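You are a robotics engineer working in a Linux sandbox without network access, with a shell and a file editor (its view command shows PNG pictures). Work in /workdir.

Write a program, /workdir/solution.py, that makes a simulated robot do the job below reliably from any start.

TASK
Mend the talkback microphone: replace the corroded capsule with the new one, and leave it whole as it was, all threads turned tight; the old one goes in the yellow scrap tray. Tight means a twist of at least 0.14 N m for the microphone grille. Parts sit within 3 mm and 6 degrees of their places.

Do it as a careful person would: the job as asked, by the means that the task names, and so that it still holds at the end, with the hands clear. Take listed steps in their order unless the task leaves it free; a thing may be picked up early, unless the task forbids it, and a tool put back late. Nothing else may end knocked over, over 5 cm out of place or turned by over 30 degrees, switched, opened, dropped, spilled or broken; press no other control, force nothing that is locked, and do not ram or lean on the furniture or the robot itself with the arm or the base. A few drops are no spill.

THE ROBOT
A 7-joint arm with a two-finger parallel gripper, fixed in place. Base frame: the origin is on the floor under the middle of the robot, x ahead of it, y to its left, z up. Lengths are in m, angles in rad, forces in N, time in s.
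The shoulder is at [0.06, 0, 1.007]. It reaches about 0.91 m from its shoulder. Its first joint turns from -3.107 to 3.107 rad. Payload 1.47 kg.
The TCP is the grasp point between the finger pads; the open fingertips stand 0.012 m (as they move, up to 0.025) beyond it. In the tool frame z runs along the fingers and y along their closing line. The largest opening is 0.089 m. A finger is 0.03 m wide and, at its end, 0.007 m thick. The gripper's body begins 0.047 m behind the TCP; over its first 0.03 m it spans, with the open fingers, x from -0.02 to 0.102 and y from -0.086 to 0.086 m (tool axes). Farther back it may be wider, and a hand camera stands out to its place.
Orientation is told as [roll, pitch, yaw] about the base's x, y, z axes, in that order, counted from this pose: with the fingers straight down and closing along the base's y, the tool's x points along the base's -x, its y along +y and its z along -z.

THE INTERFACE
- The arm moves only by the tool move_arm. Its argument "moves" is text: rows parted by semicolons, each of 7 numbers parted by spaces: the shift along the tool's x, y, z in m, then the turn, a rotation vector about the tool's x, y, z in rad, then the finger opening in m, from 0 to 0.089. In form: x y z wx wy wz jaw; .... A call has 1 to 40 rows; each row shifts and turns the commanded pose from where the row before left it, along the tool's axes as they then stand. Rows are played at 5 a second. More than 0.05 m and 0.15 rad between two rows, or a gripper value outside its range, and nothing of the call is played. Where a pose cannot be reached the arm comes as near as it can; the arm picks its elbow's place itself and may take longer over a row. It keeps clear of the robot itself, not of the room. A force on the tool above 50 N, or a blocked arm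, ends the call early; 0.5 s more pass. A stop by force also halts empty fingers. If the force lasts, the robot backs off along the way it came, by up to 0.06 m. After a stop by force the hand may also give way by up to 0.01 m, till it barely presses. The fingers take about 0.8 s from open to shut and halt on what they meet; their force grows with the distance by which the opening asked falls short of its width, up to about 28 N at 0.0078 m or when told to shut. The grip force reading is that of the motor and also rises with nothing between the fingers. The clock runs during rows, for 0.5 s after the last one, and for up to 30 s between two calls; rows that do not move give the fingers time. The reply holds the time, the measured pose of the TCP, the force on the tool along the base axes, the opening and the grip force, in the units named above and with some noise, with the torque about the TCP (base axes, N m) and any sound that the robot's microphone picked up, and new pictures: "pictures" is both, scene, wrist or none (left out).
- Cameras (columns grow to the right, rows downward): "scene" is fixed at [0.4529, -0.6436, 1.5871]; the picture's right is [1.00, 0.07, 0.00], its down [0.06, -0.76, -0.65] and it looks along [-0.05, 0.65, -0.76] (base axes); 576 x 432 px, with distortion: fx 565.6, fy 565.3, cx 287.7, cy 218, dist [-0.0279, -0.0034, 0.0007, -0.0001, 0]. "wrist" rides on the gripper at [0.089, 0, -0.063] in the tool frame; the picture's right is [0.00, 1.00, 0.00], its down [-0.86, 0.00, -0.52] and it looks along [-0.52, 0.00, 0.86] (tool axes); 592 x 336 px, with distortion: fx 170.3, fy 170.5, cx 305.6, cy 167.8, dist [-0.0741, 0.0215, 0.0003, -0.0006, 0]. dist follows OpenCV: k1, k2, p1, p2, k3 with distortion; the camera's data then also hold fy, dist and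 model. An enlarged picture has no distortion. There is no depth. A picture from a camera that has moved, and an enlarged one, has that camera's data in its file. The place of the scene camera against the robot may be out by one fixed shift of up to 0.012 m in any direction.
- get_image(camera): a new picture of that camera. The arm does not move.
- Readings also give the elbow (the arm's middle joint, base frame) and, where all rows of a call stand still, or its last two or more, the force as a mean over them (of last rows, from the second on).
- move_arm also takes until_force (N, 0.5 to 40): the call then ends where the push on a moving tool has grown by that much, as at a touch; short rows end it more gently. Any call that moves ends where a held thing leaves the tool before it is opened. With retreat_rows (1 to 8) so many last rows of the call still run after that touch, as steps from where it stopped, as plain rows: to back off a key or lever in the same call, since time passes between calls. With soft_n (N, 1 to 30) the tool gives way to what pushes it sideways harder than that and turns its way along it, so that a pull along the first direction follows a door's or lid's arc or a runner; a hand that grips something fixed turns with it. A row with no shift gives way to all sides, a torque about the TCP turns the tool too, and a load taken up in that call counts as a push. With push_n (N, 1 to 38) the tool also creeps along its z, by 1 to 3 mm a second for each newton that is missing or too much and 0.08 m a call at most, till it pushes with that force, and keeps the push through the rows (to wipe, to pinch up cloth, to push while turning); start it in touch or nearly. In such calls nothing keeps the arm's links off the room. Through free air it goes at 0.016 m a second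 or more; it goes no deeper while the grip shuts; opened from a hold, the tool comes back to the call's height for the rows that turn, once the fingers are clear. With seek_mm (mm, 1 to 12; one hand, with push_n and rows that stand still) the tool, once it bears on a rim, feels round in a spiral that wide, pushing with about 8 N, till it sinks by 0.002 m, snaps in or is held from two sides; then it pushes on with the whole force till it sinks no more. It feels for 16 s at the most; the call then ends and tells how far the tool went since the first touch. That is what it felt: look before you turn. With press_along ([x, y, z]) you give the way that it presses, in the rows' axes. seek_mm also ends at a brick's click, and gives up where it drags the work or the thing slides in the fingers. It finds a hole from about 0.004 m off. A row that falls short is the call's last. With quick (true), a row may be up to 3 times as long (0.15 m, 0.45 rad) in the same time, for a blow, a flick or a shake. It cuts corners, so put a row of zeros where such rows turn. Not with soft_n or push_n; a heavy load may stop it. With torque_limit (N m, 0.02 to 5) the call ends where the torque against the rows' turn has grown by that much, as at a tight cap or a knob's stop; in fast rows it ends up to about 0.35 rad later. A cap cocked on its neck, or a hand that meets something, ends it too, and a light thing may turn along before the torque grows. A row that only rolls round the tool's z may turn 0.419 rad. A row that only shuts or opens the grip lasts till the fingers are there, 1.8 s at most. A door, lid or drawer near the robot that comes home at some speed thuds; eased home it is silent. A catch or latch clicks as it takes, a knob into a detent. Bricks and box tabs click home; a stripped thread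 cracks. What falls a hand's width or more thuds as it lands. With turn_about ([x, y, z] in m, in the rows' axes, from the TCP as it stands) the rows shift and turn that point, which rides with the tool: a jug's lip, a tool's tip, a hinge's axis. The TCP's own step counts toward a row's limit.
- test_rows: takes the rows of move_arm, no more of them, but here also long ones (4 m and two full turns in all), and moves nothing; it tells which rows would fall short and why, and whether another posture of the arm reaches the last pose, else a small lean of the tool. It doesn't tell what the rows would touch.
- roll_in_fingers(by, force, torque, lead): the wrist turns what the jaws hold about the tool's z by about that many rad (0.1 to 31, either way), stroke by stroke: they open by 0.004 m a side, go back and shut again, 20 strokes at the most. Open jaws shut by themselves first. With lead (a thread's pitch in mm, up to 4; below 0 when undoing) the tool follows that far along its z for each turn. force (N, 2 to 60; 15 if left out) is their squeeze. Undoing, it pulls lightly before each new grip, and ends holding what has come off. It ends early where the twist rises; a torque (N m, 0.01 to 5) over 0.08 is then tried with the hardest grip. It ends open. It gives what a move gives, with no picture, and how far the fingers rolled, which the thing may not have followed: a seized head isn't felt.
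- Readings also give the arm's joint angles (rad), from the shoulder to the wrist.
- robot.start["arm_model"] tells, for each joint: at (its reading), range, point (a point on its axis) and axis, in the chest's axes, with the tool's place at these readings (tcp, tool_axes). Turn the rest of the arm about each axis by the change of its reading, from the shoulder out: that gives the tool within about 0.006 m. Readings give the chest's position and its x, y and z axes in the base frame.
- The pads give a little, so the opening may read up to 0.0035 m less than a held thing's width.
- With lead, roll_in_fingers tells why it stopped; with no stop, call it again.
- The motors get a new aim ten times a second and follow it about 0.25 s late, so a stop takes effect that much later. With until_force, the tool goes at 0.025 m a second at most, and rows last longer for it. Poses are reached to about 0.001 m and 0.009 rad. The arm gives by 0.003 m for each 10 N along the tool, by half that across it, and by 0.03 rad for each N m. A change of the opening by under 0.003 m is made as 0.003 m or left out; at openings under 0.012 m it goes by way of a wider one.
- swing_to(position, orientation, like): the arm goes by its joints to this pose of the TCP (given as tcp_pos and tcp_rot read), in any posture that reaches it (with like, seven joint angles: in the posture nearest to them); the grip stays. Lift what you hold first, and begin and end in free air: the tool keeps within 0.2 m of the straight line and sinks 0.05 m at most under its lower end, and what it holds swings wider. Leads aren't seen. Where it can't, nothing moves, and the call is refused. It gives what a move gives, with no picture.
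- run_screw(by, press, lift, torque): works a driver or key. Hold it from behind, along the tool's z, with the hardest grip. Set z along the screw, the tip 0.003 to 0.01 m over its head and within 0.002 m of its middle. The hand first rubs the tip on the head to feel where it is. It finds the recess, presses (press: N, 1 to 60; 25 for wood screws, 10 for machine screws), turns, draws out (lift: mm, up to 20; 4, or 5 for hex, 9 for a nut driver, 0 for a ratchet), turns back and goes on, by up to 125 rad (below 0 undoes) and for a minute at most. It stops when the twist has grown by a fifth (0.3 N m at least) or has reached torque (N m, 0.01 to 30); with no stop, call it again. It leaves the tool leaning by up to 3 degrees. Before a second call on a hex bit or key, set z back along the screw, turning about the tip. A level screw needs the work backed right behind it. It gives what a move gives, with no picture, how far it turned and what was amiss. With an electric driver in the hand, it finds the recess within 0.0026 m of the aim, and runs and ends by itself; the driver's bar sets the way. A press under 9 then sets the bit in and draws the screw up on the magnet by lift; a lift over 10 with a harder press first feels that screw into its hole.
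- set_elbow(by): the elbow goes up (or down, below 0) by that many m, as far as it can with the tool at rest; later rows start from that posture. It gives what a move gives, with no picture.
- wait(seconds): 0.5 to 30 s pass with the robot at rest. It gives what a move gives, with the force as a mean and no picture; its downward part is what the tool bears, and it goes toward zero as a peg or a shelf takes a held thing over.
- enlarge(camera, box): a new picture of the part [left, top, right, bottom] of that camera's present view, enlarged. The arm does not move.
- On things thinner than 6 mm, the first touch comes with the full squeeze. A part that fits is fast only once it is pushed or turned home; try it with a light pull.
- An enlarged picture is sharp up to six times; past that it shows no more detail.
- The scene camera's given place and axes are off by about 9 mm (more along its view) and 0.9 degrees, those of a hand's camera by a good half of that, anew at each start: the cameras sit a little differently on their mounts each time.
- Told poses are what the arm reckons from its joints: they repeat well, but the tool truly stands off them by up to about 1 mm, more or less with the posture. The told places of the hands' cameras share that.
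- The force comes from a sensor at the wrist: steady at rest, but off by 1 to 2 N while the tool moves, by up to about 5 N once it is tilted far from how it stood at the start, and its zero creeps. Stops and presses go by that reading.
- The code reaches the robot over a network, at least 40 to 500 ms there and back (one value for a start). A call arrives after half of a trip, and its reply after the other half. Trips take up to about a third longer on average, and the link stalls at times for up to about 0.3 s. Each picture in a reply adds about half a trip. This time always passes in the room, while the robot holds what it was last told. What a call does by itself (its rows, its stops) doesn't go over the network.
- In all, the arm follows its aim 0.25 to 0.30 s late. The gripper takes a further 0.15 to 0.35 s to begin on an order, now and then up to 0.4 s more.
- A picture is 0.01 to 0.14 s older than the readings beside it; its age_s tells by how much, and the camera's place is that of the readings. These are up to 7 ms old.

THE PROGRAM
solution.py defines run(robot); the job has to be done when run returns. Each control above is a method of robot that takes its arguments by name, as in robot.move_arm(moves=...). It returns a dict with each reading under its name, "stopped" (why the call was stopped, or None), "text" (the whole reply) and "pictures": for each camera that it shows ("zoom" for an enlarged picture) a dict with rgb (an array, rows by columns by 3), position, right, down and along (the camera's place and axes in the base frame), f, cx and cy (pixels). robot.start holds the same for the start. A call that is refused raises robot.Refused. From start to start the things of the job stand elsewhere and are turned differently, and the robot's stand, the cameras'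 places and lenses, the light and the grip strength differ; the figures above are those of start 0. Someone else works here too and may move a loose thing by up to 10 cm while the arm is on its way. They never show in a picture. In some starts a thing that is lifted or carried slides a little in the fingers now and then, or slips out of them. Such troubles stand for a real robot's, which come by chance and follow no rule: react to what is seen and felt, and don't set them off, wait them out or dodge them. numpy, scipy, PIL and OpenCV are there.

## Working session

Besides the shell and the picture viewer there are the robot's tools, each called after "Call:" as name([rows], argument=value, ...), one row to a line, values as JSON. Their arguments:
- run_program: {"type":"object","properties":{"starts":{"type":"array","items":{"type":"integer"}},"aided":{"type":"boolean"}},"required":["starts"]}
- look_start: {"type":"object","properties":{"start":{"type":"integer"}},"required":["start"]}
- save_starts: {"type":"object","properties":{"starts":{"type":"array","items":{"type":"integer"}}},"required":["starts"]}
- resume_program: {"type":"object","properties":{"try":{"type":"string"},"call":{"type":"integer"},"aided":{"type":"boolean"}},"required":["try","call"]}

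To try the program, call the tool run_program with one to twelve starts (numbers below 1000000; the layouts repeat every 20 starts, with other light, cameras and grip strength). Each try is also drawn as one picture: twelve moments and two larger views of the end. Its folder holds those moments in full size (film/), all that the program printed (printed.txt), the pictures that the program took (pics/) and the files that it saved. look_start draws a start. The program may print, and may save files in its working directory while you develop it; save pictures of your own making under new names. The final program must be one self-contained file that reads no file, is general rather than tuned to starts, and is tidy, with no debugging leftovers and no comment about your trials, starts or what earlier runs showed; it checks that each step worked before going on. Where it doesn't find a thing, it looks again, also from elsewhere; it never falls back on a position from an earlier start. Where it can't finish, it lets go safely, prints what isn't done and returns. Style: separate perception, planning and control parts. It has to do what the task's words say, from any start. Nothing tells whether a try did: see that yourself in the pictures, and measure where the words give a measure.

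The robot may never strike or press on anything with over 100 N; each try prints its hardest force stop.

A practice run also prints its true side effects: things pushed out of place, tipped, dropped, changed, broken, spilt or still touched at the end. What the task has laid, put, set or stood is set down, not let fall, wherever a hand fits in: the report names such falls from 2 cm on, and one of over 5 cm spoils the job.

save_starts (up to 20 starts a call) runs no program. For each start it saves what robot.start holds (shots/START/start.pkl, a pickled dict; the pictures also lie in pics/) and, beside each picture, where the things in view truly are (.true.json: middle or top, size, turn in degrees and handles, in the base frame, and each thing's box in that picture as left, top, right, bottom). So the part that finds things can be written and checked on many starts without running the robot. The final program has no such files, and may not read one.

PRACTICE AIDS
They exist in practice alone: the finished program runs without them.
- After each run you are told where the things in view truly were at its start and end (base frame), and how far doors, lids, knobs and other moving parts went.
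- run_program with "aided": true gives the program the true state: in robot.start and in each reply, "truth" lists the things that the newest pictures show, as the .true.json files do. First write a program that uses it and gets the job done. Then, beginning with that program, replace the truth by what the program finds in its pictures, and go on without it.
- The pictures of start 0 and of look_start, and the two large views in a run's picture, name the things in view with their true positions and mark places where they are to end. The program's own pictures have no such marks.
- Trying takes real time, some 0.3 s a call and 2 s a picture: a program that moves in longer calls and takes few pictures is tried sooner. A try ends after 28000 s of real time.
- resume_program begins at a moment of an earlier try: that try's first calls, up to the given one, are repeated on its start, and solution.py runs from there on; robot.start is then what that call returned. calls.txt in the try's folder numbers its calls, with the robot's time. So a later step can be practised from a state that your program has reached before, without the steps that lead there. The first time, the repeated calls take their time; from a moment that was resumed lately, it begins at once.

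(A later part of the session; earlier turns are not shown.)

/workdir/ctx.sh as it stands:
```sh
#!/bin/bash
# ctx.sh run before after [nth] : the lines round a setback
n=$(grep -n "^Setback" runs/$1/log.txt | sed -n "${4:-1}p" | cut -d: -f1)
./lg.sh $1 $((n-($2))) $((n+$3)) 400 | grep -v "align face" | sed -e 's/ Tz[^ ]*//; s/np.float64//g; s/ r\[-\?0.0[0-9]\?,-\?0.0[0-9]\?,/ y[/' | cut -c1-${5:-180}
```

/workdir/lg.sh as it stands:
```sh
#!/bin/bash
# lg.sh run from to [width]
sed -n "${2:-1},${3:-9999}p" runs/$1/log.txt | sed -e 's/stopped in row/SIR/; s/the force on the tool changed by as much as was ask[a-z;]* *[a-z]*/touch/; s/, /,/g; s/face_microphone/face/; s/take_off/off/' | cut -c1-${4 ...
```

Call:
run_program(starts=[304,305,306,307,308,309,310,311,312,313,314,315], aided=false)

```text
start 304: the program ran to its end; ended at 1105 s after 495 calls; force stops 0; side effects: mic foam on the floor; picture: runs/023_start304/film.png
truly, at the start (base frame, m): talkback microphone middle [0.555, -0.341, 0.916], turned -139.0 degrees; new capsule middle [0.383, -0.482, 0.865], turned 45.0 degrees; microphone grille middle [0.555, -0.341, 0.996], turned -139.0 degrees; yellow scrap tray top [0.615, -0.205, 0.854], turned -135.0 degrees
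truly, at the end (base frame, m): talkback microphone middle [0.434, -0.478, 0.916], turned -137.0 degrees; new capsule middle [0.434, -0.478, 0.99], turned -129.0 degrees; microphone grille middle [0.426, -0.387, 0.878], turned 80.0 degrees; corroded capsule middle [0.617, -0.204, 0.869], turned 10.0 degrees; yellow scrap tray top [0.615, -0.205, 0.854], turned -135.0 degrees; yellow scrap tray middle [0.615, -0.205, 0.862], turned -135.0 degrees; vacuum tube middle [0.791, -0.283, 0.884], turned -135.0 degrees; vacuum tube middle [0.759, -0.316, 0.884], turned -135.0 degrees; vacuum tube middle [0.726, -0.348, 0.884], turned -135.0 degrees; tube tester power switch middle [0.894, -0.342, 0.944], turned to -0.0 degrees (shut 0.0, open 50.0); tube holder block middle [0.743, -0.332, 0.86], turned -45.0 degrees; vacuum tube middle [0.694, -0.381, 0.884], turned -135.0 degrees; tube tester middle [0.863, -0.452, 0.893], turned -135.0 degrees
truly, parts that move: tube tester test button slides from 0 (shut) to 3 (open) mm: -0 at the start, -0 to -0 on the way, -0 at the end; pickup winder reset button slides from 0 (shut) to 3 (open) mm: -0 at the start, -0 to -0 on the way, -0 at the end; pickup winder start button slides from 0 (shut) to 3 (open) mm: -0 at the start, -0 to -0 on the way, -0 at the end; tube tester heater knob turns from 0 (shut) to 270 (open) degrees: 0 at the start, 0 to 0 on the way, 0 at the end; pickup winder turns knob turns from 0 (shut) to 270 (open) degrees: 0 at the start, 0 to 0 on the way, 0 at the end; pickup winder speed knob turns from 0 (shut) to 270 (open) degrees: 0 at the start, 0 to 0 on the way, 0 at the end; soldering station heat knob turns from 0 (shut) to 270 (open) degrees: 0 at the start, 0 to 0 on the way, 0 at the end; pickup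 winder power switch turns from 0 (shut) to 50 (open) degrees: -0 at the start, -0 to -0 on the way, -0 at the end
Setback: the new capsule is not where it was.
Setback: the new capsule does not go onto the microphone.
Setback: the arm was stopped (stopped in row 6: the held thing left the tool; the commanded pose is now the measured one).
Setback: the liner is no longer in the fingers.
Setback: the liner is not to be found.
Setback: the liner is not to be found.
Setback: the liner is not where it was.
Setback: the liner is not where it was.
Not done: put the liner back; screw the grille on; turn the grille tight.
 calls 495 pics 134 t 1104.8 cpu 145

start 305: the program ran to its end; ended at 551 s after 273 calls; force stops 0; side effects: none; picture: runs/023_start305/film.png
truly, at the start (base frame, m): talkback microphone middle [0.631, -0.194, 0.916], turned 158.0 degrees; new capsule middle [0.434, -0.194, 0.865], turned -155.0 degrees; microphone grille middle [0.631, -0.194, 0.996], turned 158.0 degrees; yellow scrap tray top [0.721, -0.028, 0.854], turned -135.0 degrees
truly, at the end (base frame, m): talkback microphone middle [0.631, -0.194, 0.916], turned 158.0 degrees; microphone grille middle [0.631, -0.194, 0.996], turned -48.0 degrees; corroded capsule middle [0.72, -0.029, 0.869], turned 125.0 degrees; yellow scrap tray top [0.721, -0.028, 0.854], turned -135.0 degrees; vacuum tube middle [0.8, -0.204, 0.884], turned -135.0 degrees; pickup bobbin middle [0.693, -0.311, 0.858], turned 35.0 degrees; pickup winder reset button middle [0.766, -0.391, 0.924], slid to -0.0 (shut 0.0, open 0.003); vacuum tube middle [0.832, -0.171, 0.884], turned -135.0 degrees; pickup winder start button middle [0.738, -0.419, 0.924], slid to -0.0 (shut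 0.0, open 0.003); tube tester test button middle [0.87, -0.297, 0.934], slid to -0.0 (shut 0.0, open 0.003); pickup bobbin middle [0.622, -0.382, 0.858], turned 49.0 degrees; yellow scrap tray middle [0.721, -0.028, 0.862], turned -135.0 degrees; vacuum tube middle [0.865, -0.139, 0.884], turned -135.0 degrees; tube holder block middle [0.849, -0.155, 0.86], turned -45.0 degrees; pickup winder turns knob middle [0.711, -0.47, 0.929], turned to 0.0 degrees (shut 0.0, open 270.0); vacuum tube middle [0.897, -0.106, 0.884], turned -135.0 degrees
truly, parts that move: pickup winder reset button slides from 0 (shut) to 3 (open) mm: -0 at the start, -0 to -0 on the way, -0 at the end; pickup winder start button slides from 0 (shut) to 3 (open) mm: -0 at the start, -0 to -0 on the way, -0 at the end; tube tester test button slides from 0 (shut) to 3 (open) mm: -0 at the start, -0 to -0 on the way, -0 at the end; pickup winder turns knob turns from 0 (shut) to 270 (open) degrees: 0 at the start, 0 to 0 on the way, 0 at the end; pickup winder speed knob turns from 0 (shut) to 270 (open) degrees: 0 at the start, 0 to 0 on the way, 0 at the end; pickup winder power switch turns from 0 (shut) to 50 (open) degrees: -0 at the start, -0 to -0 on the way, -0 at the end; tube tester heater knob turns from 0 (shut) to 270 (open) degrees: 0 at the start, 0 to 0 on the way, 0 at the end
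The grille is tight at 0.22 N m.
The microphone is mended.
 calls 273 pics 43 t 551.1 cpu 14

start 306: the program ran to its end; ended at 688 s after 292 calls; force stops 0; side effects: none; picture: runs/023_start306/film.png
truly, at the start (base frame, m): talkback microphone middle [0.452, -0.214, 0.916], turned -171.0 degrees; new capsule middle [0.314, -0.371, 0.865], turned -138.0 degrees; microphone grille middle [0.452, -0.214, 0.996], turned -171.0 degrees; yellow scrap tray top [0.58, -0.099, 0.854], turned -135.0 degrees; yellow scrap tray middle [0.58, -0.099, 0.862], turned -135.0 degrees
truly, at the end (base frame, m): talkback microphone middle [0.452, -0.214, 0.916], turned -171.0 degrees; microphone grille middle [0.452, -0.214, 0.996], turned -48.0 degrees; corroded capsule middle [0.573, -0.09, 0.869], turned 170.0 degrees; yellow scrap tray top [0.58, -0.099, 0.854], turned -135.0 degrees; yellow scrap tray middle [0.58, -0.099, 0.862], turned -135.0 degrees; vacuum tube middle [0.658, -0.275, 0.884], turned -135.0 degrees; pickup bobbin middle [0.552, -0.382, 0.858], turned 35.0 degrees; vacuum tube middle [0.691, -0.242, 0.884], turned -135.0 degrees; pickup bobbin middle [0.481, -0.452, 0.858], turned 49.0 degrees; pickup winder reset button middle [0.625, -0.461, 0.924], slid to -0.0 (shut 0.0, open 0.003); vacuum tube middle [0.723, -0.21, 0.884], turned -135.0 degrees; tube tester test button middle [0.728, -0.367, 0.934], slid to -0.0 (shut 0.0, open 0.003); tube holder block middle [0.707, -0.226, 0.86], turned -45.0 degrees; pickup winder start button middle [0.596, -0.49, 0.924], slid to -0.0 (shut 0.0, open 0.003); vacuum tube middle [0.756, -0.177, 0.884], turned -135.0 degrees; pickup winder turns knob middle [0.569, -0.541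, 0.929], turned to 0.0 degrees (shut 0.0, open 270.0)
truly, parts that move: pickup winder reset button slides from 0 (shut) to 3 (open) mm: -0 at the start, -0 to -0 on the way, -0 at the end; pickup winder start button slides from 0 (shut) to 3 (open) mm: -0 at the start, -0 to -0 on the way, -0 at the end; tube tester test button slides from 0 (shut) to 3 (open) mm: -0 at the start, -0 to -0 on the way, -0 at the end; pickup winder turns knob turns from 0 (shut) to 270 (open) degrees: 0 at the start, 0 to 0 on the way, 0 at the end; pickup winder speed knob turns from 0 (shut) to 270 (open) degrees: 0 at the start, 0 to 0 on the way, 0 at the end; pickup winder power switch turns from 0 (shut) to 50 (open) degrees: -0 at the start, -0 to -0 on the way, -0 at the end; tube tester heater knob turns from 0 (shut) to 270 (open) degrees: 0 at the start, 0 to 0 on the way, 0 at the end; soldering station heat knob turns from 0 (shut) to 270 (open) degrees: 0 at the start, 0 to 0 on the way, 0 at the end
Setback: the new capsule is not where it was.
The grille is tight at 0.21 N m.
The microphone is mended.
 calls 292 pics 47 t 687.4 cpu 19

start 307: the program ran to its end; ended at 670 s after 283 calls; force stops 0; side effects: none; picture: runs/023_start307/film.png
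truly, at the start (base frame, m): talkback microphone middle [0.551, -0.23, 0.916], turned -122.0 degrees; new capsule middle [0.513, -0.387, 0.865], turned 68.0 degrees; microphone grille middle [0.551, -0.23, 0.996], turned -122.0 degrees; yellow scrap tray top [0.686, -0.134, 0.854], turned -135.0 degrees
truly, at the end (base frame, m): talkback microphone middle [0.551, -0.23, 0.916], turned -122.0 degrees; microphone grille middle [0.551, -0.23, 0.996], turned 9.0 degrees; corroded capsule middle [0.687, -0.137, 0.869], turned -145.0 degrees; yellow scrap tray top [0.686, -0.134, 0.854], turned -135.0 degrees; yellow scrap tray middle [0.686, -0.134, 0.862], turned -135.0 degrees; vacuum tube middle [0.765, -0.31, 0.884], turned -135.0 degrees; pickup bobbin middle [0.658, -0.417, 0.858], turned 35.0 degrees; vacuum tube middle [0.797, -0.278, 0.884], turned -135.0 degrees; vacuum tube middle [0.83, -0.245, 0.884], turned -135.0 degrees; pickup bobbin middle [0.587, -0.488, 0.858], turned 49.0 degrees; tube holder block middle [0.813, -0.261, 0.86], turned -45.0 degrees; pickup winder reset button middle [0.731, -0.497, 0.924], slid to -0.0 (shut 0.0, open 0.003); pickup winder start button middle [0.702, -0.525, 0.924], slid to -0.0 (shut 0.0, open 0.003); vacuum tube middle [0.862, -0.212, 0.884], turned -135.0 degrees; pickup winder turns knob middle [0.676, -0.576, 0.929], turned to 0.0 degrees (shut 0.0, open 270.0); copper wire spool middle [0.513, -0.562, 0.87], turned -45.0 degrees
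truly, parts that move: pickup winder reset button slides from 0 (shut) to 3 (open) mm: -0 at the start, -0 to -0 on the way, -0 at the end; pickup winder start button slides from 0 (shut) to 3 (open) mm: -0 at the start, -0 to -0 on the way, -0 at the end; pickup winder turns knob turns from 0 (shut) to 270 (open) degrees: 0 at the start, 0 to 0 on the way, 0 at the end; tube tester test button slides from 0 (shut) to 3 (open) mm: -0 at the start, -0 to -0 on the way, -0 at the end; pickup winder speed knob turns from 0 (shut) to 270 (open) degrees: 0 at the start, 0 to 0 on the way, 0 at the end; pickup winder power switch turns from 0 (shut) to 50 (open) degrees: -0 at the start, -0 to -0 on the way, -0 at the end; soldering station heat knob turns from 0 (shut) to 270 (open) degrees: 0 at the start, 0 to 0 on the way, 0 at the end
Setback: the liner is not where it was.
The grille is tight at 0.24 N m.
The microphone is mended.
 calls 283 pics 49 t 669.9 cpu 16

start 308: the program ran to its end; ended at 618 s after 329 calls; force stops 0; side effects: none; picture: runs/023_start308/film.png
truly, at the start (base frame, m): talkback microphone middle [0.56, -0.326, 0.916], turned -179.0 degrees; new capsule middle [0.445, -0.4, 0.865], turned 142.0 degrees; microphone grille middle [0.56, -0.326, 0.996], turned -179.0 degrees; yellow scrap tray top [0.686, -0.205, 0.854], turned -135.0 degrees
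truly, at the end (base frame, m): talkback microphone middle [0.56, -0.326, 0.916], turned -179.0 degrees; microphone grille middle [0.56, -0.326, 0.996], turned 157.0 degrees; corroded capsule middle [0.684, -0.206, 0.869], turned 163.0 degrees; yellow scrap tray top [0.686, -0.205, 0.854], turned -135.0 degrees; vacuum tube middle [0.764, -0.381, 0.884], turned -135.0 degrees; yellow scrap tray middle [0.686, -0.205, 0.862], turned -135.0 degrees; pickup bobbin middle [0.658, -0.488, 0.858], turned 35.0 degrees; vacuum tube middle [0.797, -0.349, 0.884], turned -135.0 degrees; pickup bobbin middle [0.587, -0.559, 0.858], turned 49.0 degrees; pickup winder reset button middle [0.73, -0.568, 0.924], slid to -0.0 (shut 0.0, open 0.003); vacuum tube middle [0.829, -0.316, 0.884], turned -135.0 degrees; tube tester test button middle [0.834, -0.474, 0.934], slid to -0.0 (shut 0.0, open 0.003); pickup winder start button middle [0.702, -0.596, 0.924], slid to -0.0 (shut 0.0, open 0.003); tube holder block middle [0.813, -0.332, 0.86], turned -45.0 degrees; vacuum tube middle [0.862, -0.284, 0.884], turned -135.0 degrees; pickup winder turns knob middle [0.675, -0.647, 0.929], turned to 0.0 degrees (shut 0.0, open 270.0)
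truly, parts that move: pickup winder reset button slides from 0 (shut) to 3 (open) mm: -0 at the start, -0 to -0 on the way, -0 at the end; tube tester test button slides from 0 (shut) to 3 (open) mm: -0 at the start, -0 to -0 on the way, -0 at the end; pickup winder start button slides from 0 (shut) to 3 (open) mm: -0 at the start, -0 to -0 on the way, -0 at the end; pickup winder turns knob turns from 0 (shut) to 270 (open) degrees: 0 at the start, 0 to 0 on the way, 0 at the end; pickup winder speed knob turns from 0 (shut) to 270 (open) degrees: 0 at the start, 0 to 0 on the way, 0 at the end; soldering station heat knob turns from 0 (shut) to 270 (open) degrees: 0 at the start, 0 to 0 on the way, 0 at the end; tube tester heater knob turns from 0 (shut) to 270 (open) degrees: 0 at the start, 0 to 0 on the way, 0 at the end; tube tester power switch turns from 0 (shut) to 50 (open) degrees: -0 at the start, -0 to -0 on the way, -0 at the end
Setback: the grille is no longer in the fingers.
Setback: the corroded capsule could not be set down in the tray.
The grille is tight at 0.25 N m.
The microphone is mended.
 calls 329 pics 58 t 618.1 cpu 16

start 309: the program ran to its end; ended at 535 s after 260 calls; force stops 0; side effects: none; picture: runs/023_start309/film.png
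truly, at the start (base frame, m): talkback microphone middle [0.615, -0.195, 0.916], turned -140.0 degrees; new capsule middle [0.58, -0.297, 0.865], turned 59.0 degrees; microphone grille middle [0.615, -0.195, 0.996], turned -140.0 degrees; yellow scrap tray top [0.686, -0.063, 0.854], turned -135.0 degrees
truly, at the end (base frame, m): talkback microphone middle [0.615, -0.195, 0.916], turned -140.0 degrees; microphone grille middle [0.615, -0.195, 0.996], turned -147.0 degrees; corroded capsule middle [0.686, -0.064, 0.869], turned 13.0 degrees; yellow scrap tray top [0.686, -0.064, 0.854], turned -135.0 degrees; vacuum tube middle [0.764, -0.239, 0.884], turned -135.0 degrees; vacuum tube middle [0.797, -0.207, 0.884], turned -135.0 degrees; yellow scrap tray middle [0.686, -0.064, 0.862], turned -135.0 degrees; pickup bobbin middle [0.658, -0.346, 0.858], turned 35.0 degrees; tube tester test button middle [0.835, -0.332, 0.934], slid to -0.0 (shut 0.0, open 0.003); vacuum tube middle [0.83, -0.174, 0.884], turned -135.0 degrees; pickup winder reset button middle [0.731, -0.426, 0.924], slid to -0.0 (shut 0.0, open 0.003); tube holder block middle [0.813, -0.191, 0.86], turned -45.0 degrees; pickup winder start button middle [0.702, -0.454, 0.924], slid to -0.0 (shut 0.0, open 0.003); vacuum tube middle [0.862, -0.142, 0.884], turned -135.0 degrees; pickup bobbin middle [0.587, -0.417, 0.858], turned 49.0 degrees; tube tester heater knob middle [0.919, -0.254, 0.939], turned to 0.0 degrees (shut 0.0, open 270.0)
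truly, parts that move: tube tester test button slides from 0 (shut) to 3 (open) mm: -0 at the start, -0 to -0 on the way, -0 at the end; pickup winder reset button slides from 0 (shut) to 3 (open) mm: -0 at the start, -0 to -0 on the way, -0 at the end; pickup winder start button slides from 0 (shut) to 3 (open) mm: -0 at the start, -0 to -0 on the way, -0 at the end; tube tester heater knob turns from 0 (shut) to 270 (open) degrees: 0 at the start, 0 to 0 on the way, 0 at the end; pickup winder turns knob turns from 0 (shut) to 270 (open) degrees: 0 at the start, 0 to 0 on the way, 0 at the end; pickup winder speed knob turns from 0 (shut) to 270 (open) degrees: 0 at the start, 0 to 0 on the way, 0 at the end; tube tester power switch turns from 0 (shut) to 50 (open) degrees: -0 at the start, -0 to -0 on the way, -0 at the end
The grille is tight at 0.21 N m.
The microphone is mended.
 calls 260 pics 41 t 534.9 cpu 13

start 310: the program ran to its end; ended at 666 s after 348 calls; force stops 0; side effects: none; picture: runs/023_start310/film.png
truly, at the start (base frame, m): talkback microphone middle [0.532, -0.352, 0.916], turned -124.0 degrees; new capsule middle [0.496, -0.179, 0.865], turned 16.0 degrees; microphone grille middle [0.532, -0.352, 0.996], turned -124.0 degrees; yellow scrap tray top [0.651, -0.17, 0.854], turned -135.0 degrees
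truly, at the end (base frame, m): talkback microphone middle [0.532, -0.352, 0.916], turned -124.0 degrees; microphone grille middle [0.532, -0.352, 0.996], turned -11.0 degrees; corroded capsule middle [0.642, -0.162, 0.869], turned -132.0 degrees; yellow scrap tray top [0.651, -0.17, 0.854], turned -135.0 degrees; pickup bobbin middle [0.622, -0.453, 0.858], turned 35.0 degrees; vacuum tube middle [0.729, -0.346, 0.884], turned -135.0 degrees; pickup winder reset button middle [0.695, -0.532, 0.924], slid to -0.0 (shut 0.0, open 0.003); pickup bobbin middle [0.552, -0.523, 0.858], turned 49.0 degrees; pickup winder start button middle [0.667, -0.561, 0.924], slid to -0.0 (shut 0.0, open 0.003); vacuum tube middle [0.762, -0.313, 0.884], turned -135.0 degrees; tube tester test button middle [0.799, -0.438, 0.934], slid to -0.0 (shut 0.0, open 0.003); pickup winder turns knob middle [0.64, -0.612, 0.929], turned to 0.0 degrees (shut 0.0, open 270.0); yellow scrap tray middle [0.651, -0.17, 0.862], turned -135.0 degrees; copper wire spool middle [0.477, -0.598, 0.87], turned -45.0 degrees; vacuum tube middle [0.794, -0.281, 0.884], turned -135.0 degrees; pickup winder speed knob middle [0.598, -0.654, 0.929], turned to 0.0 degrees (shut 0.0, open 270.0)
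truly, parts that move: pickup winder reset button slides from 0 (shut) to 3 (open) mm: -0 at the start, -0 to -0 on the way, -0 at the end; pickup winder start button slides from 0 (shut) to 3 (open) mm: -0 at the start, -0 to -0 on the way, -0 at the end; pickup winder turns knob turns from 0 (shut) to 270 (open) degrees: 0 at the start, 0 to 0 on the way, 0 at the end; tube tester test button slides from 0 (shut) to 3 (open) mm: -0 at the start, -0 to -0 on the way, -0 at the end; pickup winder speed knob turns from 0 (shut) to 270 (open) degrees: 0 at the start, 0 to 0 on the way, 0 at the end; pickup winder power switch turns from 0 (shut) to 50 (open) degrees: -0 at the start, -0 to -0 on the way, -0 at the end
Setback: the grille does not go onto the microphone.
The grille is tight at 0.21 N m.
The microphone is mended.
 calls 348 pics 49 t 665.7 cpu 15

start 311: the program ran to its end; ended at 535 s after 274 calls; force stops 0; side effects: none; picture: runs/023_start311/film.png
truly, at the start (base frame, m): talkback microphone middle [0.484, -0.211, 0.916], turned -114.0 degrees; new capsule middle [0.321, -0.413, 0.865], turned -28.0 degrees; microphone grille middle [0.484, -0.211, 0.996], turned -114.0 degrees; yellow scrap tray top [0.615, -0.134, 0.854], turned -135.0 degrees
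truly, at the end (base frame, m): talkback microphone middle [0.484, -0.211, 0.916], turned -114.0 degrees; microphone grille middle [0.484, -0.211, 0.996], turned -177.0 degrees; corroded capsule middle [0.616, -0.132, 0.869], turned 36.0 degrees; yellow scrap tray top [0.616, -0.134, 0.854], turned -135.0 degrees; yellow scrap tray middle [0.616, -0.134, 0.862], turned -135.0 degrees; vacuum tube middle [0.694, -0.31, 0.884], turned -135.0 degrees; vacuum tube middle [0.726, -0.278, 0.884], turned -135.0 degrees; pickup bobbin middle [0.587, -0.417, 0.858], turned 35.0 degrees; vacuum tube middle [0.759, -0.245, 0.884], turned -135.0 degrees; tube holder block middle [0.743, -0.261, 0.86], turned -45.0 degrees; pickup bobbin middle [0.516, -0.488, 0.858], turned 49.0 degrees; vacuum tube middle [0.791, -0.213, 0.884], turned -135.0 degrees; pickup winder reset button middle [0.66, -0.497, 0.924], slid to -0.0 (shut 0.0, open 0.003); pickup winder start button middle [0.632, -0.525, 0.924], slid to -0.0 (shut 0.0, open 0.003); tube tester heater knob middle [0.849, -0.325, 0.939], turned to 0.0 degrees (shut 0.0, open 270.0); pickup winder turns knob middle [0.605, -0.576, 0.929], turned to 0.0 degrees (shut 0.0, open 270.0)
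truly, parts that move: pickup winder reset button slides from 0 (shut) to 3 (open) mm: -0 at the start, -0 to -0 on the way, -0 at the end; pickup winder start button slides from 0 (shut) to 3 (open) mm: -0 at the start, -0 to -0 on the way, -0 at the end; pickup winder turns knob turns from 0 (shut) to 270 (open) degrees: 0 at the start, 0 to 0 on the way, 0 at the end; tube tester test button slides from 0 (shut) to 3 (open) mm: -0 at the start, -0 to -0 on the way, -0 at the end; tube tester heater knob turns from 0 (shut) to 270 (open) degrees: 0 at the start, 0 to 0 on the way, 0 at the end; pickup winder speed knob turns from 0 (shut) to 270 (open) degrees: 0 at the start, 0 to 0 on the way, 0 at the end; pickup winder power switch turns from 0 (shut) to 50 (open) degrees: -0 at the start, -0 to -0 on the way, -0 at the end; soldering station heat knob turns from 0 (shut) to 270 (open) degrees: 0 at the start, 0 to 0 on the way, 0 at the end
The grille is tight at 0.21 N m.
The microphone is mended.
 calls 274 pics 45 t 535.1 cpu 15

start 312: the program ran to its end; ended at 553 s after 287 calls; force stops 0; side effects: none; picture: runs/023_start312/film.png
truly, at the start (base frame, m): talkback microphone middle [0.301, -0.38, 0.916], turned -130.0 degrees; new capsule middle [0.299, -0.186, 0.865], turned -25.0 degrees; microphone grille middle [0.301, -0.38, 0.996], turned -130.0 degrees; yellow scrap tray top [0.401, -0.231, 0.854], turned -154.0 degrees; cross screwdriver middle [0.269, -0.622, 0.865], turned -35.0 degrees; pliers middle [0.212, -0.682, 0.858], turned -41.0 degrees; copper wire spool middle [0.336, -0.527, 0.87], turned -45.0 degrees
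truly, at the end (base frame, m): talkback microphone middle [0.301, -0.38, 0.916], turned -130.0 degrees; microphone grille middle [0.301, -0.38, 0.996], turned 75.0 degrees; corroded capsule middle [0.401, -0.23, 0.869], turned -124.0 degrees; yellow scrap tray top [0.402, -0.232, 0.854], turned -154.0 degrees; copper wire spool middle [0.336, -0.527, 0.87], turned -45.0 degrees; pickup bobbin middle [0.41, -0.452, 0.858], turned 49.0 degrees; pickup winder start button middle [0.526, -0.49, 0.924], slid to -0.0 (shut 0.0, open 0.003); pickup winder turns knob middle [0.499, -0.541, 0.929], turned to 0.0 degrees (shut 0.0, open 270.0); pickup winder speed knob middle [0.456, -0.583, 0.929], turned to 0.0 degrees (shut 0.0, open 270.0); pickup bobbin middle [0.481, -0.382, 0.858], turned 35.0 degrees; yellow scrap tray middle [0.402, -0.232, 0.862], turned -154.0 degrees; pickup winder power switch middle [0.416, -0.616, 0.934], turned to -0.0 degrees (shut 0.0, open 50.0); pickup winder reset button middle [0.554, -0.462, 0.924], slid to -0.0 (shut 0.0, open 0.003); cross screwdriver middle [0.269, -0.622, 0.865], turned -35.0 degrees; vacuum tube middle [0.588, -0.275, 0.884], turned -135.0 degrees; pickup winder middle [0.538, -0.58, 0.899], turned -135.0 degrees
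truly, parts that move: pickup winder start button slides from 0 (shut) to 3 (open) mm: -0 at the start, -0 to -0 on the way, -0 at the end; pickup winder turns knob turns from 0 (shut) to 270 (open) degrees: 0 at the start, 0 to 0 on the way, 0 at the end; pickup winder speed knob turns from 0 (shut) to 270 (open) degrees: 0 at the start, 0 to 0 on the way, 0 at the end; pickup winder power switch turns from 0 (shut) to 50 (open) degrees: -0 at the start, -0 to -0 on the way, -0 at the end; pickup winder reset button slides from 0 (shut) to 3 (open) mm: -0 at the start, -0 to -0 on the way, -0 at the end; soldering station heat knob turns from 0 (shut) to 270 (open) degrees: 0 at the start, 0 to 0 on the way, 0 at the end; soldering station power switch turns from 0 (shut) to 50 (open) degrees: -0 at the start, -0 to -0 on the way, -0 at the end
Setback: the liner is not where it was.
The grille is tight at 0.22 N m.
The microphone is mended.
 calls 287 pics 47 t 552.9 cpu 20

start 313: the program ran to its end; ended at 651 s after 311 calls; force stops 0; side effects: none; picture: runs/023_start313/film.png
truly, at the start (base frame, m): talkback microphone middle [0.485, -0.333, 0.916], turned 153.0 degrees; new capsule middle [0.417, -0.538, 0.865], turned 78.0 degrees; microphone grille middle [0.485, -0.333, 0.996], turned 153.0 degrees; yellow scrap tray top [0.615, -0.205, 0.854], turned -135.0 degrees; copper wire spool middle [0.442, -0.633, 0.87], turned -45.0 degrees; pickup bobbin middle [0.516, -0.559, 0.858], turned 49.0 degrees; pickup bobbin middle [0.587, -0.488, 0.858], turned 35.0 degrees; cross screwdriver middle [0.375, -0.728, 0.865], turned -35.0 degrees
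truly, at the end (base frame, m): talkback microphone middle [0.485, -0.333, 0.916], turned 153.0 degrees; microphone grille middle [0.485, -0.333, 0.996], turned -88.0 degrees; corroded capsule middle [0.605, -0.2, 0.869], turned 168.0 degrees; yellow scrap tray top [0.615, -0.205, 0.854], turned -135.0 degrees; vacuum tube middle [0.694, -0.381, 0.884], turned -135.0 degrees; yellow scrap tray middle [0.615, -0.205, 0.862], turned -135.0 degrees; pickup bobbin middle [0.587, -0.488, 0.858], turned 35.0 degrees; vacuum tube middle [0.726, -0.349, 0.884], turned -135.0 degrees; pickup bobbin middle [0.516, -0.559, 0.858], turned 49.0 degrees; pickup winder reset button middle [0.66, -0.568, 0.924], slid to -0.0 (shut 0.0, open 0.003); pickup winder start button middle [0.631, -0.596, 0.924], slid to -0.0 (shut 0.0, open 0.003); vacuum tube middle [0.759, -0.316, 0.884], turned -135.0 degrees; tube tester test button middle [0.764, -0.474, 0.934], slid to -0.0 (shut 0.0, open 0.003); tube holder block middle [0.742, -0.332, 0.86], turned -45.0 degrees; pickup winder turns knob middle [0.605, -0.647, 0.929], turned to 0.0 degrees (shut 0.0, open 270.0); vacuum tube middle [0.791, -0.284, 0.884], turned -135.0 degrees
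truly, parts that move: pickup winder reset button slides from 0 (shut) to 3 (open) mm: -0 at the start, -0 to -0 on the way, -0 at the end; pickup winder start button slides from 0 (shut) to 3 (open) mm: -0 at the start, -0 to -0 on the way, -0 at the end; tube tester test button slides from 0 (shut) to 3 (open) mm: -0 at the start, -0 to -0 on the way, -0 at the end; pickup winder turns knob turns from 0 (shut) to 270 (open) degrees: 0 at the start, 0 to 0 on the way, 0 at the end; pickup winder speed knob turns from 0 (shut) to 270 (open) degrees: 0 at the start, 0 to 0 on the way, 0 at the end; pickup winder power switch turns from 0 (shut) to 50 (open) degrees: -0 at the start, -0 to -0 on the way, -0 at the end; tube tester heater knob turns from 0 (shut) to 270 (open) degrees: 0 at the start, 0 to 0 on the way, 0 at the end; tube tester power switch turns from 0 (shut) to 50 (open) degrees: -0 at the start, -0 to -0 on the way, -0 at the end
Setback: the part slipped in the fingers.
The grille is tight at 0.25 N m.
The microphone is mended.
 calls 311 pics 47 t 651.2 cpu 15

start 314: the program ran to its end; ended at 647 s after 307 calls; force stops 0; side effects: none; picture: runs/023_start314/film.png
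truly, at the start (base frame, m): talkback microphone middle [0.585, -0.204, 0.916], turned -121.0 degrees; new capsule middle [0.435, -0.314, 0.865], turned -100.0 degrees; microphone grille middle [0.585, -0.204, 0.996], turned -121.0 degrees; yellow scrap tray top [0.721, -0.099, 0.854], turned -135.0 degrees
truly, at the end (base frame, m): talkback microphone middle [0.585, -0.204, 0.916], turned -120.0 degrees; microphone grille middle [0.585, -0.204, 0.996], turned -107.0 degrees; corroded capsule middle [0.723, -0.1, 0.869], turned -143.0 degrees; yellow scrap tray top [0.722, -0.099, 0.854], turned -135.0 degrees; yellow scrap tray middle [0.722, -0.099, 0.862], turned -135.0 degrees; vacuum tube middle [0.8, -0.275, 0.884], turned -135.0 degrees; pickup bobbin middle [0.693, -0.382, 0.858], turned 35.0 degrees; vacuum tube middle [0.832, -0.242, 0.884], turned -135.0 degrees; pickup bobbin middle [0.622, -0.452, 0.858], turned 49.0 degrees; vacuum tube middle [0.865, -0.21, 0.884], turned -135.0 degrees; pickup winder reset button middle [0.766, -0.461, 0.924], slid to -0.0 (shut 0.0, open 0.003); tube holder block middle [0.849, -0.226, 0.86], turned -45.0 degrees; tube tester test button middle [0.87, -0.367, 0.934], slid to -0.0 (shut 0.0, open 0.003); pickup winder start button middle [0.738, -0.49, 0.924], slid to -0.0 (shut 0.0, open 0.003); vacuum tube middle [0.897, -0.177, 0.884], turned -135.0 degrees; pickup winder turns knob middle [0.711, -0.541, 0.929], turned to 0.0 degrees (shut 0.0, open 270.0)
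truly, parts that move: pickup winder reset button slides from 0 (shut) to 3 (open) mm: -0 at the start, -0 to -0 on the way, -0 at the end; pickup winder start button slides from 0 (shut) to 3 (open) mm: -0 at the start, -0 to -0 on the way, -0 at the end; tube tester test button slides from 0 (shut) to 3 (open) mm: -0 at the start, -0 to -0 on the way, -0 at the end; pickup winder turns knob turns from 0 (shut) to 270 (open) degrees: 0 at the start, 0 to 0 on the way, 0 at the end; pickup winder speed knob turns from 0 (shut) to 270 (open) degrees: 0 at the start, 0 to 0 on the way, 0 at the end; tube tester heater knob turns from 0 (shut) to 270 (open) degrees: 0 at the start, 0 to 0 on the way, 0 at the end; tube tester power switch turns from 0 (shut) to 50 (open) degrees: -0 at the start, -0 to -0 on the way, -0 at the end; pickup winder power switch turns from 0 (shut) to 50 (open) degrees: -0 at the start, -0 to -0 on the way, -0 at the end
Setback: the part slipped in the fingers.
The grille is tight at 0.22 N m.
The microphone is mended.
 calls 307 pics 47 t 646.6 cpu 15

start 315: the program ran to its end; ended at 594 s after 284 calls; force stops 0; side effects: mic worn was dropped, not set down; picture: runs/023_start315/film.png
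truly, at the start (base frame, m): talkback microphone middle [0.523, -0.26, 0.916], turned -150.0 degrees; new capsule middle [0.387, -0.223, 0.865], turned 176.0 degrees; microphone grille middle [0.523, -0.26, 0.996], turned -150.0 degrees; yellow scrap tray top [0.615, -0.134, 0.854], turned -135.0 degrees
truly, at the end (base frame, m): talkback microphone middle [0.523, -0.26, 0.916], turned -150.0 degrees; microphone grille middle [0.523, -0.26, 0.996], turned -138.0 degrees; corroded capsule middle [0.619, -0.105, 0.867], turned -144.0 degrees; yellow scrap tray top [0.615, -0.133, 0.854], turned -135.0 degrees; vacuum tube middle [0.694, -0.31, 0.884], turned -135.0 degrees; yellow scrap tray middle [0.615, -0.133, 0.862], turned -135.0 degrees; vacuum tube middle [0.726, -0.278, 0.884], turned -135.0 degrees; pickup bobbin middle [0.587, -0.417, 0.858], turned 35.0 degrees; vacuum tube middle [0.759, -0.245, 0.884], turned -135.0 degrees; tube tester test button middle [0.764, -0.403, 0.934], slid to -0.0 (shut 0.0, open 0.003); pickup winder reset button middle [0.66, -0.497, 0.924], slid to -0.0 (shut 0.0, open 0.003); tube holder block middle [0.743, -0.261, 0.86], turned -45.0 degrees; pickup winder start button middle [0.632, -0.525, 0.924], slid to -0.0 (shut 0.0, open 0.003); pickup bobbin middle [0.516, -0.488, 0.858], turned 49.0 degrees; vacuum tube middle [0.791, -0.213, 0.884], turned -135.0 degrees; pickup winder turns knob middle [0.605, -0.576, 0.929], turned to 0.0 degrees (shut 0.0, open 270.0)
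truly, parts that move: pickup winder reset button slides from 0 (shut) to 3 (open) mm: -0 at the start, -0 to -0 on the way, -0 at the end; tube tester test button slides from 0 (shut) to 3 (open) mm: -0 at the start, -0 to -0 on the way, -0 at the end; pickup winder start button slides from 0 (shut) to 3 (open) mm: -0 at the start, -0 to -0 on the way, -0 at the end; pickup winder turns knob turns from 0 (shut) to 270 (open) degrees: 0 at the start, 0 to 0 on the way, 0 at the end; pickup winder speed knob turns from 0 (shut) to 270 (open) degrees: 0 at the start, 0 to 0 on the way, 0 at the end; pickup winder power switch turns from 0 (shut) to 50 (open) degrees: -0 at the start, -0 to -0 on the way, -0 at the end; tube tester heater knob turns from 0 (shut) to 270 (open) degrees: 0 at the start, 0 to 0 on the way, 0 at the end; tube tester power switch turns from 0 (shut) to 50 (open) degrees: -0 at the start, -0 to -0 on the way, -0 at the end
Setback: the arm was stopped (stopped in row 5: the held thing left the tool; the commanded pose is now the measured one).
The grille is tight at 0.23 N m.
The microphone is mended.
 calls 284 pics 50 t 593.5 cpu 32
```

```bash
cd /workdir && grep -n "^Setback\|^Done" runs/023_start304/log.txt && ./ctx.sh 023_start304 14 75 1 200
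```

```text
36:Done: find the microphone, the tray and the new capsule.
95:Done: unscrew the grille.
131:Done: lift off the liner.
176:Done: pull the corroded capsule.
177:Done: put the corroded capsule in the scrap tray.
190:Setback: the new capsule is not where it was.
279:Setback: the new capsule does not go onto the microphone.
385:Done: set the new capsule on its peg.
430:Done: press the new capsule home.
447:Setback: the arm was stopped (stopped in row 6: the held thing left the tool; the commanded pose is now the measured one).
476:Setback: the liner is no longer in the fingers.
570:Setback: the liner is not to be found.
667:Setback: the liner is not to be found.
727:Setback: the liner is not where it was.
754:Setback: the liner is not where it was.
Done: pull the corroded capsule.
Done: put the corroded capsule in the scrap tray.
#118 t247 mount.fetch.pick.set_jaw p[0.5544,-0.3414,1.0702] y[2.52] F[0.0,0.3,0.6] o0.0480 g0.1 j0.00  
#119 t252 find.visit.travel.follow p[0.3811,-0.4811,1.0703] y[-0.24] F[0.1,0.1,0.3] o0.0480 g0.0 j2.28  
#120 visit.inspect.look_at.close_up [276,99,332,158] 
    recognise inspect new capsule 0.79 [ 0.3831 -0.4832  0.8657] lean 0.00 yaw 0.00
#121 fetch.pick.look.wide  
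    sweep take_stock grille n1 0.88 [ 0.4278 -0.3875  0.8504]
    sweep take_stock liner n1 0.95 [ 0.4305 -0.2841  0.8504]
    plan ('new capsule',array([ 0.3831,-0.4832, 0.8779]),array([1.86,0.  ]),'gap 0.042')
#122 t257 fetch.pick.travel.follow p[0.3834,-0.4828,1.0703] y[1.86] F[-0.3,0.1,0.4] o0.0480 g0.1 j0.24  
#123 t261 fetch.pick.travel.follow p[0.3831,-0.483,0.9283] y[1.86] F[-0.3,0.2,0.7] o0.0480 g0.0 j0.23  
#124 fetch.pick.look_at.close_up [274,142,335,216] 
    refine pick 0.00 [ 0.3831 -0.4832  0.8657]
Setback: the new capsule is not where it was.
#125 t262 clear_hand.set_jaw p[0.383,-0.4832,0.9286] y[1.86] F[-0.2,0.1,0.6] o0.0600 g0.0 j0.23  
#126 t265 clear_hand.rise.follow p[0.3817,-0.483,1.0688] y[1.86] F[0.0,0.0,0.1] o0.0600 g0.1 j0.24  
#127 t266 mount.feel_crown.set_jaw p[0.3818,-0.4831,1.0691] y[1.86] F[-0.0,-0.1,0.4] o0.0600 g0.2 j0.24  
#128 t268 face.hover.travel.follow p[0.5555,-0.342,1.0717] y[2.3] F[0.0,0.0,0.4] o0.0600 g0.1 j0.22  
#129 mount.feel_crown.face.close_up [268,124,340,210] 
#130 t271 feel_crown.g.touch_top.set_jaw p[0.5554,-0.342,1.0714] y[2.3] F[0.1,0.1,0.6] o0.0000 g16.9 j0.22  
#131 t275 feel_crown.g.touch_top.lower p[0.5545,-0.3416,1.0072] y[2.3] F[-0.2,0.1,0.7] o0.0000 g17.4 j0.22 ['SIR 19: touch'] 
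#132 t276 feel_crown.g.touch_top.lower p[0.5545,-0.3417,1.0072] y[2.3] F[0.1,0.1,0.7] o0.0000 g17.2 j0.22 ['SIR 2: touch'] 
    touch_top 0.9827 over bench 0.1324
#133 t278 mount.feel_crown.rise.follow p[0.5549,-0.3413,1.07] y[2.3] F[0.0,0.0,0.3] o0.0000 g17.4 j0.22  
#134 t280 mount.fetch.pick.set_jaw p[0.5549,-0.3413,1.0705] y[2.3] F[0.0,-0.0,0.4] o0.0475 g0.1 j0.22  
#135 t284 find.visit.travel.follow p[0.3828,-0.4836,1.0699] y[-0.24] F[-0.1,0.2,0.2] o0.0475 g0.1 j2.27  
#136 visit.inspect.look_at.close_up [277,99,333,159] 
    recognise inspect new capsule 0.02 [ 0.4061 -0.4615  0.8623] lean 1.57 yaw -1.83
#137 t292 pick.find.travel.follow p[0.3863,-0.4812,1.071] y[-2.52] F[-0.2,0.0,0.5] o0.0475 g0.1 j-1.61  
#138 pick.find.look.wide  
    guesses ('new capsule',[(0.67,[0.329,-0.465],(0.0)),(0.65,[0.334,-0.663],(3.1)),(0.56,[0.305,-0.297],(3.1)),(0.53,[0.571,-0.484],(1.6)),(0.51,[0.442,-0.605],(3.1)),(0.47,[0.442,-0.664],(1.6))])
#139 t299 find.visit.travel.follow p[0.3286,-0.4641,1.0705] y[2.1] F[0.0,0.1,0.6] o0.0475 g0.1 j-0.04  
#140 visit.inspect.look_at.close_up [276,98,332,158] 
    recognise inspect new capsule 0.82 [ 0.3277 -0.4671  0.8657] lean 0.00 yaw 0.00
#141 fetch.pick.look.wide  
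    sweep take_stock grille n1 0.91 [ 0.428  -0.3884  0.8504]
    sweep take_stock liner n1 0.94 [ 0.434  -0.2847  0.8504]
    plan ('new capsule',array([ 0.3277,-0.4671, 0.8779]),array([2.09,0.  ]),'gap 0.054')
#142 t301 fetch.pick.travel.follow p[0.3279,-0.4679,1.071] y[2.09] F[0.0,0.0,0.3] o0.0475 g0.1 j-0.04  
#143 t305 fetch.pick.travel.follow p[0.3278,-0.4668,0.928] y[2.1] F[-0.2,0.1,0.4] o0.0475 g0.2 j-0.04  
#144 fetch.pick.look_at.close_up [273,142,335,216] 
    refine pick 0.93 [ 0.3276 -0.467   0.8657]
#145 t308 mount.fetch.pick.lower p[0.3275,-0.4674,0.8781] y[2.09] F[-0.1,0.1,0.4] o0.0475 g0.1 j-0.04  
#146 t310 fetch.pick.close_on.set_jaw p[0.3275,-0.4674,0.878] y[2.09] F[-0.1,0.2,0.4] o0.0248 g27.6 j-0.04  
#147 t311 fetch.pick.grip_across.set_jaw p[0.3275,-0.4674,0.878] y[2.09] F[-0.1,0.2,0.3] o0.0355 g0.1 j-0.04  
#148 t313 fetch.pick.grip_across.roll p[0.3279,-0.4673,0.878] y[0.52] F[0.2,0.2,0.6] o0.0355 g0.1 j1.46  
#149 t315 pick.grip_across.close_on.set_jaw p[0.3272,-0.4673,0.8778] y[0.52] F[-0.3,0.1,0.5] o0.0248 g27.8 j1.45  
#150 t317 pick.hold.rise.follow p[0.3269,-0.4674,1.0708] y[0.52] F[0.2,0.2,0.0] o0.0248 g27.7 j1.50  
#151 t321 face.hover.travel.follow p[0.5557,-0.3407,1.0711] y[2.54] F[0.0,0.0,0.1] o0.0248 g27.7 j-0.02  
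#152 g.offer.face.close_up [269,123,342,210] 
#153 t326 plug_in.g.offer.lower p[0.5554,-0.3413,1.0198] y[2.54] F[-0.1,0.1,0.1] o0.0248 g28.3 j-0.02 ['SIR 15: touch'] 
#154 t327 plug_in.g.offer.lower p[0.555,-0.3414,1.0152] y[2.54] F[0.6,0.4,0.5] o0.0248 g27.4 j-0.03 ['SIR 2: touch'] 
#155 t328 plug_in.g.offer.lower p[0.555,-0.3414,1.0151] y[2.54] F[0.2,0.4,2.0] o0.0248 g27.7 j-0.02  
#156 t329 g.offer.settle.follow p[0.5548,-0.3413,1.0151] y[2.54] F[-0.1,0.1,2.0] o0.0248 g27.8 j-0.02  
#157 t330 g.offer.settle.follow p[0.5553,-0.3414,1.0151] y[2.54] F[0.0,1.0,2.3] o0.0248 g27.9 j-0.02  
#158 t331 plug_in.g.offer.lower p[0.5553,-0.3414,1.0152] y[2.54] F[0.3,0.4,1.5] o0.0248 g27.4 j-0.02 ['SIR 2: touch'] 
#159 t333 plug_in.g.offer.nudge p[0.5552,-0.3413,1.0198] y[2.54] F[-0.0,0.2,-0.0] o0.0248 g28.3 j-0.02  
#160 t334 g.offer.settle.follow p[0.5562,-0.3425,1.0207] y[2.54] F[0.0,0.3,1.2] o0.0248 g27.9 j-0.03  
#161 t335 g.offer.settle.follow p[0.5558,-0.341,1.0185] y[2.54] F[-0.7,0.4,-0.1] o0.0248 g28.0 j-0.02  
#162 t336 g.offer.settle.follow p[0.5562,-0.3429,1.0205] y[2.54] F[-0.2,-0.2,0.6] o0.0248 g27.9 j-0.03  
#163 t337 g.offer.settle.follow p[0.5564,-0.3413,1.0196] y[2.54] F[-0.2,0.1,-0.1] o0.0248 g27.9 j-0.02  
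#164 t338 g.offer.settle.follow p[0.5558,-0.342,1.0202] y[2.54] F[0.4,0.3,0.1] o0.0248 g28.5 j-0.04  
#165 t339 plug_in.g.offer.lower p[0.5559,-0.3415,1.0197] y[2.55] F[-0.4,0.5,0.7] o0.0248 g27.4 j-0.04 ['SIR 2: touch'] 
#166 t341 plug_in.g.offer.nudge p[0.5559,-0.3418,1.0249] y[2.54] F[0.2,-0.0,0.3] o0.0248 g28.4 j-0.03  
#167 t342 g.offer.settle.follow p[0.5541,-0.3407,1.0252] y[2.54] F[0.0,-0.1,0.0] o0.0248 g27.9 j-0.02  
#168 t343 plug_in.g.offer.lower p[0.5548,-0.3412,1.0151] y[2.54] F[0.8,0.2,0.9] o0.0248 g27.1 j-0.03 ['SIR 4: touch'] 
#169 t344 plug_in.g.offer.lower p[0.5548,-0.3412,1.015] y[2.54] F[0.4,0.1,0.7] o0.0248 g27.7 j-0.03 ['SIR 2: touch'] 
#170 t346 plug_in.g.offer.nudge p[0.5543,-0.3411,1.0199] y[2.54] F[0.5,0.0,-0.3] o0.0248 g27.9 j-0.03  
#171 t347 g.offer.settle.follow p[0.5548,-0.3419,1.02] y[2.55] F[0.6,0.1,0.5] o0.0248 g28.2 j-0.04  
#172 t348 g.offer.settle.follow p[0.5538,-0.3423,1.0205] y[2.54] F[-0.6,0.3,1.1] o0.0248 g27.9 j-0.03  
#173 t349 g.offer.settle.follow p[0.5549,-0.3427,1.0206] y[2.54] F[0.3,0.0,2.4] o0.0248 g28.2 j-0.03  
#174 t350 g.offer.settle.follow p[0.5545,-0.3415,1.0196] y[2.54] F[2.0,0.5,1.9] o0.0248 g28.0 j-0.03  
#175 t351 g.offer.settle.follow p[0.5533,-0.3434,1.0205] y[2.53] F[-1.3,0.2,3.6] o0.0248 g27.5 j-0.03  
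#176 t352 plug_in.g.offer.lower p[0.5532,-0.3433,1.0205] y[2.53] F[-0.1,0.7,0.8] o0.0248 g28.0 j-0.03 ['SIR 2: touch'] 
#177 t354 plug_in.g.offer.nudge p[0.554,-0.3431,1.0255] y[2.53] F[0.0,0.1,-0.1] o0.0248 g28.0 j-0.02  
#178 t355 g.offer.settle.follow p[0.5558,-0.3403,1.025] y[2.53] F[0.2,-0.1,0.1] o0.0248 g28.3 j-0.02  
#179 t356 plug_in.g.offer.lower p[0.5553,-0.3405,1.014] y[2.54] F[-1.0,-1.2,-9.6] o0.0248 g27.4 j-0.03 ['heard: snap','SIR 4: touch'] 
#180 t358 plug_in.g.offer.lower p[0.5551,-0.3404,1.014] y[2.54] F[-3.2,0.3,-5.0] o0.0248 g27.3 j-0.02 ['SIR 3: touch'] 
#181 t359 plug_in.g.offer.nudge p[0.5554,-0.3402,1.0142] y[2.54] F[-2.0,-1.7,-11.3] o0.0248 g27.9 j-0.02  
```

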